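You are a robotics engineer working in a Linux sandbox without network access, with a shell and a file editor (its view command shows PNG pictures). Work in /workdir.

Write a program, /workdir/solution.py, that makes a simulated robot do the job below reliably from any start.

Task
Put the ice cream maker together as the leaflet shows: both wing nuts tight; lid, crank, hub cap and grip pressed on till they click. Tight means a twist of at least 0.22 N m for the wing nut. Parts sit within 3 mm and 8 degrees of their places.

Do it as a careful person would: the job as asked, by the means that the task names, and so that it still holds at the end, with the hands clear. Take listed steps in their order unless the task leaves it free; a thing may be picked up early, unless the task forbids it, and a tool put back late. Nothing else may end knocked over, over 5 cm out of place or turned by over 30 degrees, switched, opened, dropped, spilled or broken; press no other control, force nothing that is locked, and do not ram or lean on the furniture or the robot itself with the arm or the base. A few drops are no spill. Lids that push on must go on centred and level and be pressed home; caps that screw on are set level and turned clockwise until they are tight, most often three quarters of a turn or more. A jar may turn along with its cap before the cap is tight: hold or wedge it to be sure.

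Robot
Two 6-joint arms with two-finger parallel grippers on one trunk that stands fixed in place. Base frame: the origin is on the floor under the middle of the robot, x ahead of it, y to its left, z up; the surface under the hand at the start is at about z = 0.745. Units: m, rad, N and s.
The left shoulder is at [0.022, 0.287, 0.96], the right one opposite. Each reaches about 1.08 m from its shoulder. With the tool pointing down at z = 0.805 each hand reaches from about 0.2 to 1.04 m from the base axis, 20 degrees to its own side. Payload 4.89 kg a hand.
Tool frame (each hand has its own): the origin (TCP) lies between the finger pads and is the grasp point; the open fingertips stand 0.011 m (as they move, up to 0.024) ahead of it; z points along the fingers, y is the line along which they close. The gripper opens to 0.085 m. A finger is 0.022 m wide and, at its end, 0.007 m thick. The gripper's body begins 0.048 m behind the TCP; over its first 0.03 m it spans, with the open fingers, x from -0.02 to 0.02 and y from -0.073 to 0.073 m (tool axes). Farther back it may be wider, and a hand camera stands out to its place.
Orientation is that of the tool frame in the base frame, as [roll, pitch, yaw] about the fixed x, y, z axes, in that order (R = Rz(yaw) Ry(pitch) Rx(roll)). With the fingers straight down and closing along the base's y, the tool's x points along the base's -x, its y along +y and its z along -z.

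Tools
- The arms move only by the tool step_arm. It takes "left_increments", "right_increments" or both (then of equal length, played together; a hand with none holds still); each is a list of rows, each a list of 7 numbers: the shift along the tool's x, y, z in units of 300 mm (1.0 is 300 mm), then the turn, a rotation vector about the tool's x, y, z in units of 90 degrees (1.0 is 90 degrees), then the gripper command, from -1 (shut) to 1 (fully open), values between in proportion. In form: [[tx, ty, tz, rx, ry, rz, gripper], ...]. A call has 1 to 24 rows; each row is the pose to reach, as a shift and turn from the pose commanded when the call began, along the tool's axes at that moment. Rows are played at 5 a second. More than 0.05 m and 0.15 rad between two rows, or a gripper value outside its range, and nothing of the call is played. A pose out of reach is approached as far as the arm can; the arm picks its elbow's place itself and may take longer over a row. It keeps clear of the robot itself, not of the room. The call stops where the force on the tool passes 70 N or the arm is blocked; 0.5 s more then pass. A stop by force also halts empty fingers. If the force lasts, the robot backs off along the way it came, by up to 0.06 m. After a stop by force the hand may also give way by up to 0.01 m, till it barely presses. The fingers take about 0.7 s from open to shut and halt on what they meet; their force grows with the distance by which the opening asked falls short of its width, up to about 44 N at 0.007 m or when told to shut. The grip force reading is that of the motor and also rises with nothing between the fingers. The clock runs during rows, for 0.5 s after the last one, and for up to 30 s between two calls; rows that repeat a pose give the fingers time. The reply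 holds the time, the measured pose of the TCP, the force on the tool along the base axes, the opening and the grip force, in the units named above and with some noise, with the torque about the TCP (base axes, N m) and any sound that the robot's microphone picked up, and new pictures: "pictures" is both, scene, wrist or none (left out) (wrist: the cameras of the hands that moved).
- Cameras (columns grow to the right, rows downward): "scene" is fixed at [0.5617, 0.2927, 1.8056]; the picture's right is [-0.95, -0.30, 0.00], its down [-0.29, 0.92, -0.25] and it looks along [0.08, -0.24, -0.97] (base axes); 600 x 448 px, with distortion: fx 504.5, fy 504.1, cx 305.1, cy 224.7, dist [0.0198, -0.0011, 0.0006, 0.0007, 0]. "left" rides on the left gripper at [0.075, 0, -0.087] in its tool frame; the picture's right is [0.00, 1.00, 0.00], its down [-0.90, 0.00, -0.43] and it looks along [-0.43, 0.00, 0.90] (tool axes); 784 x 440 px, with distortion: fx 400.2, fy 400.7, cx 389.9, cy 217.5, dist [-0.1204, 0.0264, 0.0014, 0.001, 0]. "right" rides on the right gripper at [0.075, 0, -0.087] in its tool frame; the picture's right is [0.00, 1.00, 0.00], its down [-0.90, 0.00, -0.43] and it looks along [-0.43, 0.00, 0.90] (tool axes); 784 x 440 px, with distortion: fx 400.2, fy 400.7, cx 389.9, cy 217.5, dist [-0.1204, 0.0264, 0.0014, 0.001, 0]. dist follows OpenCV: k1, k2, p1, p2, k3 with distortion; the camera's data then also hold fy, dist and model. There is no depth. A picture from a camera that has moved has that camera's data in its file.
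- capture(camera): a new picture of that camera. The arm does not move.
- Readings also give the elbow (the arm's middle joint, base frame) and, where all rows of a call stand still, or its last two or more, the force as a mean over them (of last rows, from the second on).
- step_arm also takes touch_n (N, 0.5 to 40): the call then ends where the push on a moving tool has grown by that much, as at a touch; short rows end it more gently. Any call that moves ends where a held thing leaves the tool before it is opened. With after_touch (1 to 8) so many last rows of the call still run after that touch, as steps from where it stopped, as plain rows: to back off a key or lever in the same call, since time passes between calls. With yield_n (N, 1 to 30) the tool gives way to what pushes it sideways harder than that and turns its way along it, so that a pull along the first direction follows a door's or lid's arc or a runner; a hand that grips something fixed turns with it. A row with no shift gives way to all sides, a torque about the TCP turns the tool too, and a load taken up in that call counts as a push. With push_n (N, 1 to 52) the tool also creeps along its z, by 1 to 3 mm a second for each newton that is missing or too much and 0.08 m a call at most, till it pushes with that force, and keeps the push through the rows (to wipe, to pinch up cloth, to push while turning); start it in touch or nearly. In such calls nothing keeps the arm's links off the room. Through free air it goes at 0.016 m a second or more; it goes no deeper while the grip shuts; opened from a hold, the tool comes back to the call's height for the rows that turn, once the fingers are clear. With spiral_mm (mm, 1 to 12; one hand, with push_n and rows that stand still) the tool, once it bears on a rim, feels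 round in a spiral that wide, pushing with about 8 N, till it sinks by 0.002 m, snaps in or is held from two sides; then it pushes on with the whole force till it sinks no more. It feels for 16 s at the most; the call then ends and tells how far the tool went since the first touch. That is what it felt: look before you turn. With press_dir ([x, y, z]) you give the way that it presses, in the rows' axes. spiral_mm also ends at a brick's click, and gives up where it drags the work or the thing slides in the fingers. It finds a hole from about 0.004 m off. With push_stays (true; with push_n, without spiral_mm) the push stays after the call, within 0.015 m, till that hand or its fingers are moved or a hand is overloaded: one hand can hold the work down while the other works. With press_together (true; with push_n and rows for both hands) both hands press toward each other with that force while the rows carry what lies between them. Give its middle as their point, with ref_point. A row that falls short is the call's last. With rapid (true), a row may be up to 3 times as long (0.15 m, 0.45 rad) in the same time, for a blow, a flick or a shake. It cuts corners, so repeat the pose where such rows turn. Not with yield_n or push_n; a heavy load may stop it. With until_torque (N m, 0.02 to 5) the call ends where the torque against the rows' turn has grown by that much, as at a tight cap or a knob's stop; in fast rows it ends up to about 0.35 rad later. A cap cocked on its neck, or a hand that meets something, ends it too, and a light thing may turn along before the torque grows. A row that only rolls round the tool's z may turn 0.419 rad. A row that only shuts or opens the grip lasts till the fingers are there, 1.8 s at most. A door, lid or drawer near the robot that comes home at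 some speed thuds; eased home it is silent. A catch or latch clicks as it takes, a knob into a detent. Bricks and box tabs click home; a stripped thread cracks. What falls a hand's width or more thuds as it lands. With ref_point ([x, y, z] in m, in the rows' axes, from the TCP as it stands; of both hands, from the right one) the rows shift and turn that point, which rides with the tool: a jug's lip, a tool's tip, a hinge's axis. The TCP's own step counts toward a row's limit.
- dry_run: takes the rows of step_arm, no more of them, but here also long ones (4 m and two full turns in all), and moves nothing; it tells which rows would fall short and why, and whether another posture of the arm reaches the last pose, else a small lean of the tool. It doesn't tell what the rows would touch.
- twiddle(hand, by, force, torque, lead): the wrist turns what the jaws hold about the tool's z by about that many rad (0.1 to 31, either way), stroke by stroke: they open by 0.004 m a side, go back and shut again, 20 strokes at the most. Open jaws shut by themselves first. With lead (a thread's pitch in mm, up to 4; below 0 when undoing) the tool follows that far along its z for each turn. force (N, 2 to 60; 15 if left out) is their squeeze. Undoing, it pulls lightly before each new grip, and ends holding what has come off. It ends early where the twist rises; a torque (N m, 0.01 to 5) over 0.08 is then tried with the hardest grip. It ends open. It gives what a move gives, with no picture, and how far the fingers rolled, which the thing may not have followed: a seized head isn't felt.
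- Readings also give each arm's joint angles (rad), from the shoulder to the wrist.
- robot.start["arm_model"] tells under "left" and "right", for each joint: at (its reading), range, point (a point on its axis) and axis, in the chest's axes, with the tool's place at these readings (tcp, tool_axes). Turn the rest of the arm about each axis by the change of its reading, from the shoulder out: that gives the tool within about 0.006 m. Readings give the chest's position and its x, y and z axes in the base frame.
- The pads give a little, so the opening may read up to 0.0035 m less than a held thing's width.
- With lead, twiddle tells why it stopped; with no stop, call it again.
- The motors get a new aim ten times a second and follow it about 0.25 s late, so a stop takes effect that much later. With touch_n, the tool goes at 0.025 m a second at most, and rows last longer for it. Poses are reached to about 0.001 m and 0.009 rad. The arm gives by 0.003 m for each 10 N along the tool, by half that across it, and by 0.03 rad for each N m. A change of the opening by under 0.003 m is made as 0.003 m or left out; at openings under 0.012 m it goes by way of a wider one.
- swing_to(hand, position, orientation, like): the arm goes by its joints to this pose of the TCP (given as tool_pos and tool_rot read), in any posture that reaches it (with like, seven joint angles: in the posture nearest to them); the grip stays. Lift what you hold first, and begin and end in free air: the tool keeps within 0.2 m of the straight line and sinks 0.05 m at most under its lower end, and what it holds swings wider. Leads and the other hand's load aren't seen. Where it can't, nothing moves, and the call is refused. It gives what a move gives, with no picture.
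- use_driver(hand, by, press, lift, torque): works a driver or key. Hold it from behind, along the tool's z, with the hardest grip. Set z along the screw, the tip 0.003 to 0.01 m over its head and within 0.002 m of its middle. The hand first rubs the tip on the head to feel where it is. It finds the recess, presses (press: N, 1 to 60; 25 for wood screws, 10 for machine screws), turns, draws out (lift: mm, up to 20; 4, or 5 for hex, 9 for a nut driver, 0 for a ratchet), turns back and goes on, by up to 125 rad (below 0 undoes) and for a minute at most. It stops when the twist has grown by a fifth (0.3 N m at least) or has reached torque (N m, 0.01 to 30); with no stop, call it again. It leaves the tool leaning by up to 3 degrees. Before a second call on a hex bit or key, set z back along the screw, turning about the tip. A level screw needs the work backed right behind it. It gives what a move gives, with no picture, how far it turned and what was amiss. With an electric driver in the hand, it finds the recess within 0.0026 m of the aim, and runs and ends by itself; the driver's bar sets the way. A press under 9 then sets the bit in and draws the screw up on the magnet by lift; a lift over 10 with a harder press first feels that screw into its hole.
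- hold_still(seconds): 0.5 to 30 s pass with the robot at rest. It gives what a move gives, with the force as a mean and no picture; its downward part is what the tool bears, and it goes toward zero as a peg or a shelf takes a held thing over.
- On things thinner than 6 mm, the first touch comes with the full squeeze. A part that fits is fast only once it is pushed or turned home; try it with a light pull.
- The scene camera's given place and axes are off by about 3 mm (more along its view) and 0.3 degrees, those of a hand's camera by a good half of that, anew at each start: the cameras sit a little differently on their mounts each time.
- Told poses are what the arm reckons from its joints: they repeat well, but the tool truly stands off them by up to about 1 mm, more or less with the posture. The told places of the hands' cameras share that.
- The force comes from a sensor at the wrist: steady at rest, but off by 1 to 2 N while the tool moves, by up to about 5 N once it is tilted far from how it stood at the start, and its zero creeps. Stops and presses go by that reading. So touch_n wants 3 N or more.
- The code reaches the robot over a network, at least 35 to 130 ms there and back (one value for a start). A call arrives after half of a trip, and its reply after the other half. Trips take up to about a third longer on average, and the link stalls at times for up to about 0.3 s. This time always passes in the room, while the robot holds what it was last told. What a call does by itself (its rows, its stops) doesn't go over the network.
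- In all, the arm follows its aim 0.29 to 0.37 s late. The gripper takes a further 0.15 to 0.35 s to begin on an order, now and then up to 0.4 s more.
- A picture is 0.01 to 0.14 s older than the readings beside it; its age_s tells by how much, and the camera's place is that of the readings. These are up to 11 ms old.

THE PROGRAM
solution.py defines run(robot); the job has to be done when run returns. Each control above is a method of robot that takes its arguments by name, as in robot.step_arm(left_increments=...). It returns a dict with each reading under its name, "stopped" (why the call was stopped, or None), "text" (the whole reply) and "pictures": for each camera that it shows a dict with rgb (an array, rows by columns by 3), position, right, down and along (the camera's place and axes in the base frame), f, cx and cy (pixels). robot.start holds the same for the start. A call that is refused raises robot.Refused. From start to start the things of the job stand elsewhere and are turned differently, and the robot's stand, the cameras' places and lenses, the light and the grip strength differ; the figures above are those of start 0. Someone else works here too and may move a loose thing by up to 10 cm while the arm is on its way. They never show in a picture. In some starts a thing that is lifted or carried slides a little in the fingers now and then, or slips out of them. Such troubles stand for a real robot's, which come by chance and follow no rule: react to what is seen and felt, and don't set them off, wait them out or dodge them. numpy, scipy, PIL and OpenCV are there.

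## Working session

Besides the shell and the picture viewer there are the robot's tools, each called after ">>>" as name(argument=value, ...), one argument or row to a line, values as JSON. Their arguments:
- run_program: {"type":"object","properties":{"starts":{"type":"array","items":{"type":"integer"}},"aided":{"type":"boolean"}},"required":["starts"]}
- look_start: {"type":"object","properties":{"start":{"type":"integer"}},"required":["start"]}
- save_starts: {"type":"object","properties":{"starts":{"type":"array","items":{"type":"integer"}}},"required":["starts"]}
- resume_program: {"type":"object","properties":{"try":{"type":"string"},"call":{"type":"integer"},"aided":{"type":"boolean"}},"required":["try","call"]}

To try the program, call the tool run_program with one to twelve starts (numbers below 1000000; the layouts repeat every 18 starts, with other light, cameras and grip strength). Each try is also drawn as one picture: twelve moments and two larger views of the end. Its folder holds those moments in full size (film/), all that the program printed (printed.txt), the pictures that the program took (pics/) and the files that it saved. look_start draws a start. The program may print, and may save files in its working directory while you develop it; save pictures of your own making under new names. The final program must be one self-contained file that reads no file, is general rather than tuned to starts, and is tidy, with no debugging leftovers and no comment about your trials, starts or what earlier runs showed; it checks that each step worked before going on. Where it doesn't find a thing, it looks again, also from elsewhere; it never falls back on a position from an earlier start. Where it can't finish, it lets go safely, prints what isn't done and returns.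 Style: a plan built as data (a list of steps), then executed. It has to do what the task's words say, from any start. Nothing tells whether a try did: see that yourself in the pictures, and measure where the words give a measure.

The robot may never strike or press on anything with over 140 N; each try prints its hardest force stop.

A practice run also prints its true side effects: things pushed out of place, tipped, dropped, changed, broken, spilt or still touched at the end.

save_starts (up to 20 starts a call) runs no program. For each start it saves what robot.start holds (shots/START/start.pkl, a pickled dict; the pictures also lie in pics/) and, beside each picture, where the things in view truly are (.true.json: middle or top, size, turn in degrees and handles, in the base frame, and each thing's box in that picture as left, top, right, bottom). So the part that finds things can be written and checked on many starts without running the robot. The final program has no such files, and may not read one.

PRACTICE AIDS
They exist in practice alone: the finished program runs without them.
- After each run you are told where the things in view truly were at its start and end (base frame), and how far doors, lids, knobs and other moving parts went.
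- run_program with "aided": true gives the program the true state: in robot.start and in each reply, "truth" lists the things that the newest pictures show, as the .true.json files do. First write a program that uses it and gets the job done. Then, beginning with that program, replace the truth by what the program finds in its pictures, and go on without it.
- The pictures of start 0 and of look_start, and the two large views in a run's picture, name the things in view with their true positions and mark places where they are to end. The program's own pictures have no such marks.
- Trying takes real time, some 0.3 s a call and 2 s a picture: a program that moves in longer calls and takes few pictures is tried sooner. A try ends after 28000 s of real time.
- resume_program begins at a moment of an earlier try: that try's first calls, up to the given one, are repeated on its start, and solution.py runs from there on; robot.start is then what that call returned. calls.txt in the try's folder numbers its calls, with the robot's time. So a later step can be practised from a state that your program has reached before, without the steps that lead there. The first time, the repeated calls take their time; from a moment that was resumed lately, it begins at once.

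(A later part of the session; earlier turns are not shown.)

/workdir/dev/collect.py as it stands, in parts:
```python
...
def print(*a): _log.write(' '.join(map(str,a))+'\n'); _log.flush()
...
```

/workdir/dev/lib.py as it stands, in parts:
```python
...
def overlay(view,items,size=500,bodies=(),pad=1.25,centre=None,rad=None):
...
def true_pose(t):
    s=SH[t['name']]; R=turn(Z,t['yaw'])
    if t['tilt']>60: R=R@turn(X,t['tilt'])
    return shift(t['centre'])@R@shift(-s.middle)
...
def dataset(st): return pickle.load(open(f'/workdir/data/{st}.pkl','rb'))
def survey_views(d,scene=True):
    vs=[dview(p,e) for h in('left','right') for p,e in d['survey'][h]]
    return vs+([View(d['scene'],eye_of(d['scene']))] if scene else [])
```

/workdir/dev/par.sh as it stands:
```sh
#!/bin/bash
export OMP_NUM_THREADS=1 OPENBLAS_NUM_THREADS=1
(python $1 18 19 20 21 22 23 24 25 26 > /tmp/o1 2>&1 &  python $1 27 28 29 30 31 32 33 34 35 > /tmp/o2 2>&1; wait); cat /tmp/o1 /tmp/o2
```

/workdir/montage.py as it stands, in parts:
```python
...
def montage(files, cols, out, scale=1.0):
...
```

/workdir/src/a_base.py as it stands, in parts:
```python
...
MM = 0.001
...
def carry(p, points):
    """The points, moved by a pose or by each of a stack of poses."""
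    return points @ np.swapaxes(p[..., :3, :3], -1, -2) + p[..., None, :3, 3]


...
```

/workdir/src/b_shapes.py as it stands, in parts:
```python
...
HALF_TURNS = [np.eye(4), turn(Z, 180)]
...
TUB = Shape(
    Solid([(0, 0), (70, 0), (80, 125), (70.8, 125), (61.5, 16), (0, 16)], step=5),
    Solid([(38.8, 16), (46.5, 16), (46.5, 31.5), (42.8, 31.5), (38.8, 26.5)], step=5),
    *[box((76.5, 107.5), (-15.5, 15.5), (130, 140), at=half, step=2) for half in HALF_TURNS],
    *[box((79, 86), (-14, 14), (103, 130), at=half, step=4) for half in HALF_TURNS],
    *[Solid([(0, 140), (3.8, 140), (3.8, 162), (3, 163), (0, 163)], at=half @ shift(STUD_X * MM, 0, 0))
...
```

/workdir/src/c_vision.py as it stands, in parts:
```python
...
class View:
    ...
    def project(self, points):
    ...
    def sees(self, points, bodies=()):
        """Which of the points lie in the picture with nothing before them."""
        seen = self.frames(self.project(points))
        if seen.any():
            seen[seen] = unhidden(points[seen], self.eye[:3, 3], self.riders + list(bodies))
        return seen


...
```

View /workdir/start0/pics/000_scene.png

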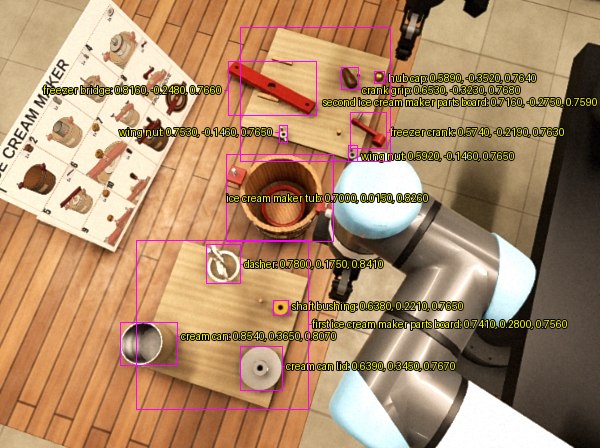

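```bash
cd /workdir && ls runs | head -60; ls runs/010_start5 runs/010_start5/pics | head -120; cat shots/5/pics/*scene*.true.json | head -c 3500
```

```text
002_start16
004_start15
005_start2
006_start10
007_start10
008_start5
009_start5
010_start5
011_start24
011_start25
011_start26
011_start27
012_start18
012_start19
012_start20
012_start21
012_start22
012_start23
012_start24
012_start25
012_start26
012_start27
012_start28
012_start29
013_start30
013_start31
013_start32
013_start33
013_start34
013_start35
014_start36
014_start37
014_start38
014_start39
014_start40
014_start41
014_start42
014_start43
014_start44
015_start45
015_start46
015_start47
015_start48
015_start49
015_start50
015_start51
015_start52
015_start53
runs/010_start5:
calls.txt
cap_a.pkl
cap_a.png
cap_b.pkl
cap_b.png
cap_c.pkl
cap_c.png
cap_in.pkl
cap_in.png
cap_over.pkl
cap_over.png
cap_own.pkl
cap_own.png
cap_touch.pkl
cap_touch.png
crank_a.pkl
crank_a.png
crank_b.pkl
crank_b.png
crank_c.pkl
crank_c.png
crank_in.pkl
crank_in.png
crank_over.pkl
crank_over.png
crank_own.pkl
crank_own.png
crank_touch.pkl
crank_touch.png
film
film.png
grip_stands.pkl
grip_stands.png
grip_tilt.pkl
grip_tilt.png
grip_turned.pkl
grip_turned.png
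nut_a.pkl
nut_a.png
nut_b.pkl
nut_b.png
nut_c.pkl
nut_c.png
nut_free.pkl
nut_free.png
nut_in.pkl
nut_in.png
nut_over.pkl
nut_over.png
nut_own.pkl
nut_own.png
nut_touch.pkl
nut_touch.png
nut_tw.pkl
nut_tw.png
pics
printed.txt
solution.py

runs/010_start5/pics:
178_right.json
178_right.png
181_left.json
181_left.png
183_left.json
183_left.png
185_left.json
185_left.png
191_right.json
191_right.png
193_right.json
193_right.png
194_right.json
194_right.png
196_right.json
196_right.png
198_right.json
198_right.png
202_right.json
202_right.png
203_right.json
203_right.png
209_right.json
209_right.png
210_right.json
210_right.png
214_right.json
214_right.png
220_right.json
220_right.png
224_left.json
224_left.png
226_left.json
226_left.png
228_left.json
228_left.png
235_right.json
235_right.png
237_right.json
237_right.png
238_right.json
238_right.png
240_right.json
240_right.png
243_right.json
243_right.png
244_right.json
244_right.png
252_right.json
252_right.png
255_left.json
255_left.png
258_left.json
258_left.png
260_left.json
260_left.png
265_right.json
265_right.png
267_right.json
{"time_s": 0.0, "things": [{"name": "ice cream maker tub", "centre": [0.697, 0.095, 0.826], "size": [0.216, 0.16, 0.163], "yaw": 170.0, "tilt": 0, "foot_top_z": [0.745, 0.908], "box": [269, 163, 332, 230]}, {"name": "cream can", "centre": [0.784, 0.5, 0.807], "size": [0.076, 0.076, 0.105], "yaw": -4.0, "tilt": 0, "foot_top_z": [0.755, 0.86], "box": [198, 314, 237, 348]}, {"name": "dasher", "centre": [0.789, 0.321, 0.841], "size": [0.068, 0.068, 0.172], "yaw": 44.0, "tilt": 0, "foot_top_z": [0.755, 0.927], "box": [232, 253, 260, 280]}, {"name": "freezer bridge", "centre": [0.82, -0.19, 0.769], "size": [0.216, 0.034, 0.012], "yaw": -90.0, "tilt": 0, "foot_top_z": [0.763, 0.775], "box": [283, 75,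 319, 140]}, {"name": "shaft bushing", "centre": [0.664, 0.354, 0.765], "size": [0.03, 0.03, 0.021], "yaw": -113.0, "tilt": 0, "foot_top_z": [0.755, 0.776], "box": [280, 288, 291, 301]}, {"name": "cream can lid", "centre": [0.628, 0.529, 0.767], "size": [0.084, 0.084, 0.024], "yaw": 21.0, "tilt": 0, "foot_top_z": [0.755, 0.779], "box": [258, 348, 291, 383]}, {"name": "wing nut", "centre": [0.701, -0.138, 0.765], "size": [0.043, 0.018, 0.02], "yaw": 170.0, "tilt": 0, "foot_top_z": [0.755, 0.775], "box": [326, 129, 340, 138]}, {"name": "wing nut", "centre": [0.776, -0.061, 0.765], "size": [0.043, 0.018, 0.02], "yaw": -85.0, "tilt": 0, "foot_top_z": [0.755, 0.775], "box": [297, 141, 303, 155]}, {"name": "freezer crank", "centre": [0.64, -0.138, 0.777], "size": [0.09, 0.026, 0.046], "yaw": -90.0, "tilt": 3, "foot_top_z": [0.751, 0.802], "box": [345, 124, 360, 155]}, {"name": "hub cap", "centre": [0.59, -0.284, 0.764], "size": [0.022, 0.022, 0.018], "yaw": -2.0, "tilt": 0, "foot_top_z": [0.755, 0.773], "box": [379, 101, 387, 110]}, {"name": "crank grip", "centre": [0.77, -0.383, 0.758], "size": [0.027, 0.027, 0.05], "yaw": 136.0, "tilt": 86, "foot_top_z": [0.738, 0.777], "box": [329, 56, 346, 69]}, {"name": "second ice cream maker parts board", "centre": [0.72, -0.19, 0.759], "size": [0.27, 0.28, 0.028], "yaw": -90.0, "tilt": 0, "foot_top_z": [0.745, 0.773], "box": [274, 70, 389, 166]}, {"name": "first ice cream maker parts board", "centre": [0.696, 0.411, 0.756], "size": [0.27, 0.28, 0.023], "yaw": -90.0, "tilt": 0, "foot_top_z": [0.745, 0.768], "box": [198, 247, 333, 383]}]}
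```

```bash
cd /workdir && cut -c1-260 runs/010_start5/printed.txt | head -90; ls v; cat montage.py
```

```text
grip       t=279.1 p=[0.8714, -0.6121, 1.1468] F=[-1.9, -0.4, -1.7] M=[-0.05, -0.3, 0.12] w=0.0348 g=0.1  
at nut     t=285.8 p=[0.7012, -0.138, 0.7811] F=[-0.2, 0.4, 0.7] M=[-0.06, -0.03, -0.01] w=0.0348 g=0.1  
grip       t=287.6 p=[0.7014, -0.138, 0.7809] F=[-0.2, 0.3, 0.7] M=[-0.03, -0.04, 0.0] w=0.0175 g=49.0  
lift       t=289.2 p=[0.7009, -0.1382, 0.8009] F=[-0.5, 0.3, -0.4] M=[-0.04, -0.07, -0.03] w=0.0175 g=49.5  
over       t=317.9 p=[0.6043, 0.1119, 0.9506] F=[-0.3, 0.3, 0.7] M=[-0.04, -0.04, 0.0] w=0.0175 g=49.1  
nut down   t=320.6 p=[0.6046, 0.1118, 0.9301] F=[-1.0, 0.1, 1.3] M=[-0.06, -0.15, -0.01] w=0.0168 g=48.6 stopped in row 10 (right hand): the force on the tool changed by as much as was asked; the commanded pose now  
   TRUTH nut [([0.604, 0.112, 0.914], 146.0, 0, [0.904, 0.924])]
roll-150   t=323.1 p=[0.6056, 0.1135, 0.9296] F=[4.1, 4.9, 3.4] M=[0.47, -0.53, -0.61] w=0.0184 g=48.6  
   TRUTH nut [([0.606, 0.113, 0.913], -68.0, 15, [0.898, 0.928])]
roll300    t=327.0 p=[0.6032, 0.1108, 0.9267] F=[-2.5, -4.5, 3.1] M=[0.08, 0.18, 0.05] w=0.0168 g=48.6  {'right hand out of reach, approached as far as the arm can': 'row 14 (row 14: joint 6 at its end (1 is at the shoulder); short by 0.0 m and 0.332 rad)'}
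   TRUTH nut [([0.603, 0.111, 0.911], 16.0, 3, [0.9, 0.922]), ([0.776, -0.061, 0.765], -85.0, 0, [0.755, 0.775])]
grip       t=329.1 p=[0.6033, 0.1107, 0.9266] F=[-0.5, -0.3, 0.2] M=[0.05, -0.07, 0.0] w=0.0548 g=0.1  
   TRUTH nut [([0.606, 0.11, 0.91], 16.0, 4, [0.899, 0.921]), ([0.776, -0.061, 0.765], -85.0, 0, [0.755, 0.775])]
roll-90    t=332.2 p=[0.6033, 0.1127, 0.9501] F=[-0.8, -0.1, 0.3] M=[0.01, -0.12, 0.0] w=0.0548 g=0.0  
grip       t=334.9 p=[0.6036, 0.1125, 0.9247] F=[0.5, 0.4, 0.3] M=[0.01, -0.12, 0.02] w=0.0173 g=48.2 stopped in row 1 (right hand): the held thing left the tool; the commanded pose is now the measured one 
twiddle    t=387.2 p=[0.6037, 0.1081, 0.925] F=[-0.7, 0.3, 0.2] M=[-0.05, -0.1, 0.0] w=0.0256 g=0.0  {'fingers rolled': 12.008, 'strokes': 5}
   TRUTH nut [([0.605, 0.107, 0.91], -42.0, 4, [0.898, 0.921])]
grip       t=389.0 p=[0.6037, 0.1081, 0.925] F=[-0.6, 0.3, 0.3] M=[-0.05, -0.09, 0.0] w=0.0548 g=0.1  
grip       t=393.4 p=[0.6037, 0.1079, 0.9848] F=[-0.2, 0.2, 0.1] M=[-0.02, -0.03, 0.0] w=0.0415 g=0.0  
at crank   t=397.9 p=[0.6399, -0.1055, 0.7825] F=[-0.4, 0.6, 0.6] M=[-0.07, -0.07, 0.02] w=0.0415 g=0.0  
grip       t=399.5 p=[0.6399, -0.1055, 0.7827] F=[-0.7, 0.5, 0.9] M=[-0.05, -0.12, 0.01] w=0.026 g=48.7  
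lift       t=400.9 p=[0.64, -0.1054, 0.8321] F=[-0.5, 0.4, -0.5] M=[-0.05, -0.09, -0.01] w=0.026 g=48.7  
over       t=431.6 p=[0.6961, 0.0957, 0.9846] F=[-0.3, 0.4, 0.1] M=[-0.06, -0.09, 0.01] w=0.026 g=48.7  
crank down t=436.2 p=[0.696, 0.0957, 0.9141] F=[-0.4, 0.0, 0.6] M=[-0.01, -0.08, 0.0] w=0.026 g=49.1  
   TRUTH crank [([0.663, 0.101, 0.909], 170.0, 3, [0.883, 0.934])]
push45     t=449.2 p=[0.696, 0.0957, 0.8348] F=[0.4, 0.7, 0.0] M=[-0.1, 0.04, 0.01] w=0.026 g=48.6  
   TRUTH crank [([0.665, 0.101, 0.833], 170.0, 3, [0.807, 0.859])]
grip       t=450.6 p=[0.696, 0.0957, 0.8349] F=[-0.1, 0.8, 0.5] M=[-0.11, -0.02, 0.01] w=0.0415 g=0.0  
   TRUTH crank [([0.647, 0.103, 0.763], 172.0, 13, [0.73, 0.796])]
grip       t=453.9 p=[0.6958, 0.0958, 0.9048] F=[-0.4, 0.4, 0.3] M=[-0.04, -0.08, -0.02] w=0.0376 g=0.1  
at cap     t=461.8 p=[0.5893, -0.2841, 0.7815] F=[-0.5, 0.3, 1.1] M=[-0.03, -0.09, 0.0] w=0.0376 g=0.1  
grip       t=463.4 p=[0.5894, -0.284, 0.7816] F=[-0.4, 0.3, 1.0] M=[-0.01, -0.11, 0.0] w=0.0221 g=49.0  
lift       t=464.5 p=[0.5896, -0.284, 0.8012] F=[-0.8, -0.1, -1.2] M=[0.0, -0.13, -0.01] w=0.0221 g=49.2  
over       t=493.0 p=[0.697, 0.0949, 0.9847] F=[-0.6, 0.5, 0.2] M=[-0.07, -0.09, 0.01] w=0.0216 g=48.4  
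cap down   t=496.7 p=[0.6973, 0.0951, 0.9344] F=[-0.5, 0.3, 0.4] M=[-0.04, -0.08, 0.01] w=0.0216 g=48.7  
   TRUTH cap [([0.698, 0.095, 0.917], -21.0, 0, [0.908, 0.926])]
push45     t=509.7 p=[0.6978, 0.0952, 0.8545] F=[-0.5, 0.6, 0.2] M=[-0.08, -0.08, 0.01] w=0.0216 g=48.4  
   TRUTH cap [([0.698, 0.095, 0.837], -21.0, 0, [0.828, 0.846])]
grip       t=511.1 p=[0.6978, 0.0952, 0.8545] F=[-0.3, 1.1, 0.3] M=[-0.16, -0.06, 0.02] w=0.0384 g=0.1  
   TRUTH cap [([0.815, 0.103, 0.756], 89.0, 86, [0.741, 0.771])]
grip       t=514.3 p=[0.6972, 0.0948, 0.9245] F=[-0.6, 0.3, 0.0] M=[-0.02, -0.1, 0.0] w=0.0424 g=0.1  
G [[-0.569  -0.7193  0.3984  0.7555]
 [-0.5892  0.6947  0.4126 -0.398 ]
 [-0.5736  0.     -0.8192  0.7714]
 [ 0.      0.      0.      1.    ]]
at grip    t=522.3 p=[0.7557, -0.3987, 0.7714] F=[-1.7, 0.5, -0.2] M=[-0.03, -0.19, -0.11] w=0.0424 g=0.0  
grip       t=523.8 p=[0.7557, -0.3987, 0.7714] F=[-1.8, 0.4, 0.2] M=[-0.02, -0.17, -0.1] w=0.0264 g=48.6  
lift       t=525.2 p=[0.7558, -0.3983, 0.8318] F=[-1.7, 0.3, -0.5] M=[0.01, -0.2, -0.12] w=0.0264 g=48.6  
turned     t=528.5 p=[0.7703, -0.3832, 0.8285] F=[1.8, -0.6, -0.3] M=[0.0, 0.13, -0.17] w=0.0211 g=1.7  
grip down  t=529.0 p=[0.7706, -0.3833, 0.8281] F=[1.7, -0.8, -0.5] M=[0.0, 0.14, -0.16] w=0.0 g=36.0 stopped in row 1 (right hand): the held thing left the tool; the commanded pose is now the measured one 
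grip       t=531.0 p=[0.7708, -0.3834, 0.8274] F=[1.9, -0.4, -0.4] M=[-0.02, 0.15, -0.16] w=0.0451 g=0.2  
   TRUTH grip [([0.738, -0.412, 0.758], 134.0, 87, [0.741, 0.774])]
a.png
b.png
import sys, cv2, numpy as np
def montage(files, cols, out, scale=1.0):
    ims=[cv2.imread(f) if isinstance(f,str) else f for f in files]
    if scale!=1: ims=[cv2.resize(i,None,fx=scale,fy=scale,interpolation=cv2.INTER_AREA if scale<1 else cv2.INTER_CUBIC) for i in ims]
    h=max(i.shape[0] for i in ims); w=max(i.shape[1] for i in ims)
    rows=(len(ims)+cols-1)//cols
    M=np.zeros((rows*h,cols*w,3),np.uint8)
    for k,i in enumerate(ims):
        M[(k//cols)*h:(k//cols)*h+i.shape[0],(k%cols)*w:(k%cols)*w+i.shape[1]]=i
    cv2.imwrite(out,M)
if __name__=='__main__':
    montage(sys.argv[4:],int(sys.argv[2]),sys.argv[1],float(sys.argv[3]))
```

```bash
cd /workdir && (timeout 560 dev/par.sh dev/s1.py)
```

```text
36 48s 64 58 63 66 73 50 64 63 58 68 91 85 54 45 | 181 449 545 492 353 169 243 126 103 79 53 65 39 33
37 45s 63 61 64 69 71 48 60 57 70 71 85 73 49 46 | 243 384 453 487 287 165 211 121 127 56 50 69 34 31
38 44s 62 58 58 59 52 54 63 61 54 65 53 64 46 34 | 152 423 384 407 239 162 241 147 81 79 21 42 18 10
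39 44s 63 60 53 56 59 54 70 61 53 71 68 62 40 43 | 105 352 350 392 347 169 264 153 83 91 41 52 23 16
   wing nut d=[ 0.6  1.8 -9.5] tilt=168/0 dyaw=-1 share=0.40 [23, 22, 21, 17, 16, 15, 14] spot [57, 1, 199]
40 44s 62 58 60 69 65 54 66 62 58 65 85 57 43 39 | 340 379 459 476 317 302 252 95 116 86 41 60 42 31
41 45s 65 58 63 71 63 55 72 63 60 69 82 73 49 47 | 337 376 528 488 303 247 240 138 123 68 53 78 45 29
42 46s 63 58 67 73 73 55 64 59 69 66 91 68 49 46 | 246 423 555 571 260 194 246 158 119 61 52 77 21 17
43 47s 55 49 59 62 67 49 70 62 56 51 71 59 36 39 | 230 366 437 410 296 208 244 106 90 59 37 40 17 14
44 46s 67 52 62 65 77 54 62 61 55 65 55 67 49 42 | 182 386 596 512 280 129 221 116 100 61 49 68 24 9
45 48s 65 59 73 73 80 51 66 62 57 69 92 81 56 50 | 238 398 629 583 324 233 230 128 93 64 61 79 50 38
46 47s 58 55 65 75 73 54 65 60 60 69 83 72 54 49 | 157 355 473 509 272 303 275 157 82 67 51 65 45 28
47 42s 65 60 58 59 68 51 67 59 53 57 69 74 44 40 | 197 479 591 521 274 132 231 111 79 76 34 55 26 24
48 43s 58 59 65 73 75 56 67 66 66 60 68 79 53 46 | 210 366 484 501 373 237 276 154 145 68 35 65 45 35
49 43s 57 52 77 82 68 51 67 67 66 65 88 83 46 36 | 268 343 640 612 326 217 263 120 111 79 47 59 50 10
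   wing nut 2 d=[649.8 533.4   4.5] tilt=104/42 dyaw=-39 share=0.36 [10, 9, 9, 9, 8, 8, 6] spot [110, 653, 953]
50 42s 63 64 61 63 76 51 65 63 50 66 90 86 51 38 | 255 442 486 421 317 203 230 136 92 79 52 67 27 26
51 43s 57 63 56 62 63 59 67 64 55 71 92 68 50 49 | 111 424 311 330 288 173 185 120 102 85 53 62 27 19
52 47s 64 58 52 52 59 55 63 65 50 49 69 61 32 31 | 170 386 410 430 235 198 253 162 63 39 34 58 20 11
53 45s 71 65 64 72 75 49 57 56 69 62 85 84 48 48 | 252 391 485 491 313 165 203 93 128 74 39 61 33 10
```

```bash
cd /workdir && sed -n '/^def run/,$p' dev/collect.py; cat > dev/lab.py <<'EOF'
from lib import *
pts=np.array([[ (75.5+(z-60)*0.08)*np.sin(a), -(75.5+(z-60)*0.08)*np.cos(a), z] for a in np.radians([-15,-7,0,7,15]) for z in (45,55,65,75)])*MM*[1.02,1.02,1]
ims=[]
for st in range(36,54):
    d=dataset(st); vs=survey_views(d,False); T=true_pose(d['truth']['ice cream maker tub']); out=[]
    for half in HALF_TURNS:
        P=carry(T@half,pts); vals=[]
        for v in vs:
            s=v.sees(P,[(TUB,T)])
            if s.mean()>0.6:
                px=np.int32(v.project(P[s])); c=v.rgb[px[:,1],px[:,0]]; vals.append(int(np.median(c[:,2])))
                if half is HALF_TURNS[0] and len(ims)<6 and len(vals)==1: ims.append(overlay(v,[(TUB,T)],300))
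        out.append(vals)
    print(st,d['truth']['ice cream maker tub']['yaw'],out)
montage(ims,6,'v/a.png')
EOF
python dev/lab.py
```

```text
def run(robot):
    robot=Spy(robot); room=Room(); latest=dict(robot.start)
    hands={h:Hand(robot,h,room,latest) for h in('left','right')}
    data={'survey':{},'close':{}}
    for h,hand in hands.items():
        views=[]
        for x in (0.46,0.64,0.82):
            hand.travel(shift(x,0.02+0.27*hand.sign,1.08)@DOWN); views.append(hand.look())
        hand.calibrate(views); hand.park()
        data['survey'][h]=[(p,v.eye) for p,v in zip(robot.pics[-3:],views)]
        print(h,'mount',(hand.lens.eye[:3,3]-CAMERA[:3,3])/MM,latest['time_s'])
    robot.capture(camera='scene'); data['scene']=robot.pics[-1]
    room.things={k:(SH[t['name']],true_pose(t)) for k,t in robot.truth.items() if t['name'] in SH and 'leaflet' not in k}
    ty=robot.truth['ice cream maker tub']['centre'][1]
    for h,hand in hands.items():
        for k,t in list(robot.truth.items()):
            if 'board' in k or k not in room.things or (t['centre'][1]>=ty)!=(h=='left'): continue
            s,a=room.things[k]; c=np.array(t['centre'])
            marks=carry(a,s.hull[::len(s.hull)//24+1]); marks=marks-marks.mean(0)+c; marks[:,2]=np.maximum(marks[:,2],0.76)
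            try:
                views=hand.look_round(marks,0.16+s.radius,3,skip=[k],facing=heading(c-hand.base))
                data['close'][k]=(h,[(p,v.eye) for p,v in zip(robot.pics[-len(views):],views)])
                print(k,latest['time_s'],[np.round(v.eye[:3,3]-c,2).tolist() for v in views])
            except Trouble as e: print(k,'TROUBLE',e)
        hand.park()
    data['truth']=robot.truth
    pickle.dump(data,open('data.pkl','wb'))
36 178.0 [[63, 49, 58, 65], [89, 82, 13, 18]]
37 -30.0 [[78, 31, 64], [11, 48]]
38 -111.0 [[85, 81, 81, 67, 60, 65], [54]]
39 -90.0 [[76, 50, 34, 36, 54, 77], []]
40 -93.0 [[113, 90, 102, 76, 72, 74], []]
41 170.0 [[98, 93], [21, 15, 11]]
42 -82.0 [[95, 47, 80], [33]]
43 6.0 [[101, 117, 91, 90], [69, 47, 6, 8]]
44 -88.0 [[90, 59, 103, 53, 51, 62], []]
45 169.0 [[76, 66], [98, 13, 10, 10, 10]]
46 5.0 [[69, 57], [26, 17]]
47 -98.0 [[61, 68, 78, 78, 78, 61, 66], []]
48 113.0 [[89, 96, 59], [15, 65, 8, 26]]
49 175.0 [[63, 57, 62, 65], [67, 7, 8]]
50 -92.0 [[75, 58, 87], [45]]
51 -95.0 [[55, 61, 51], []]
52 -90.0 [[57, 73, 38, 67, 58], []]
53 -88.0 [[120, 92, 105, 104, 90, 118], []]
```

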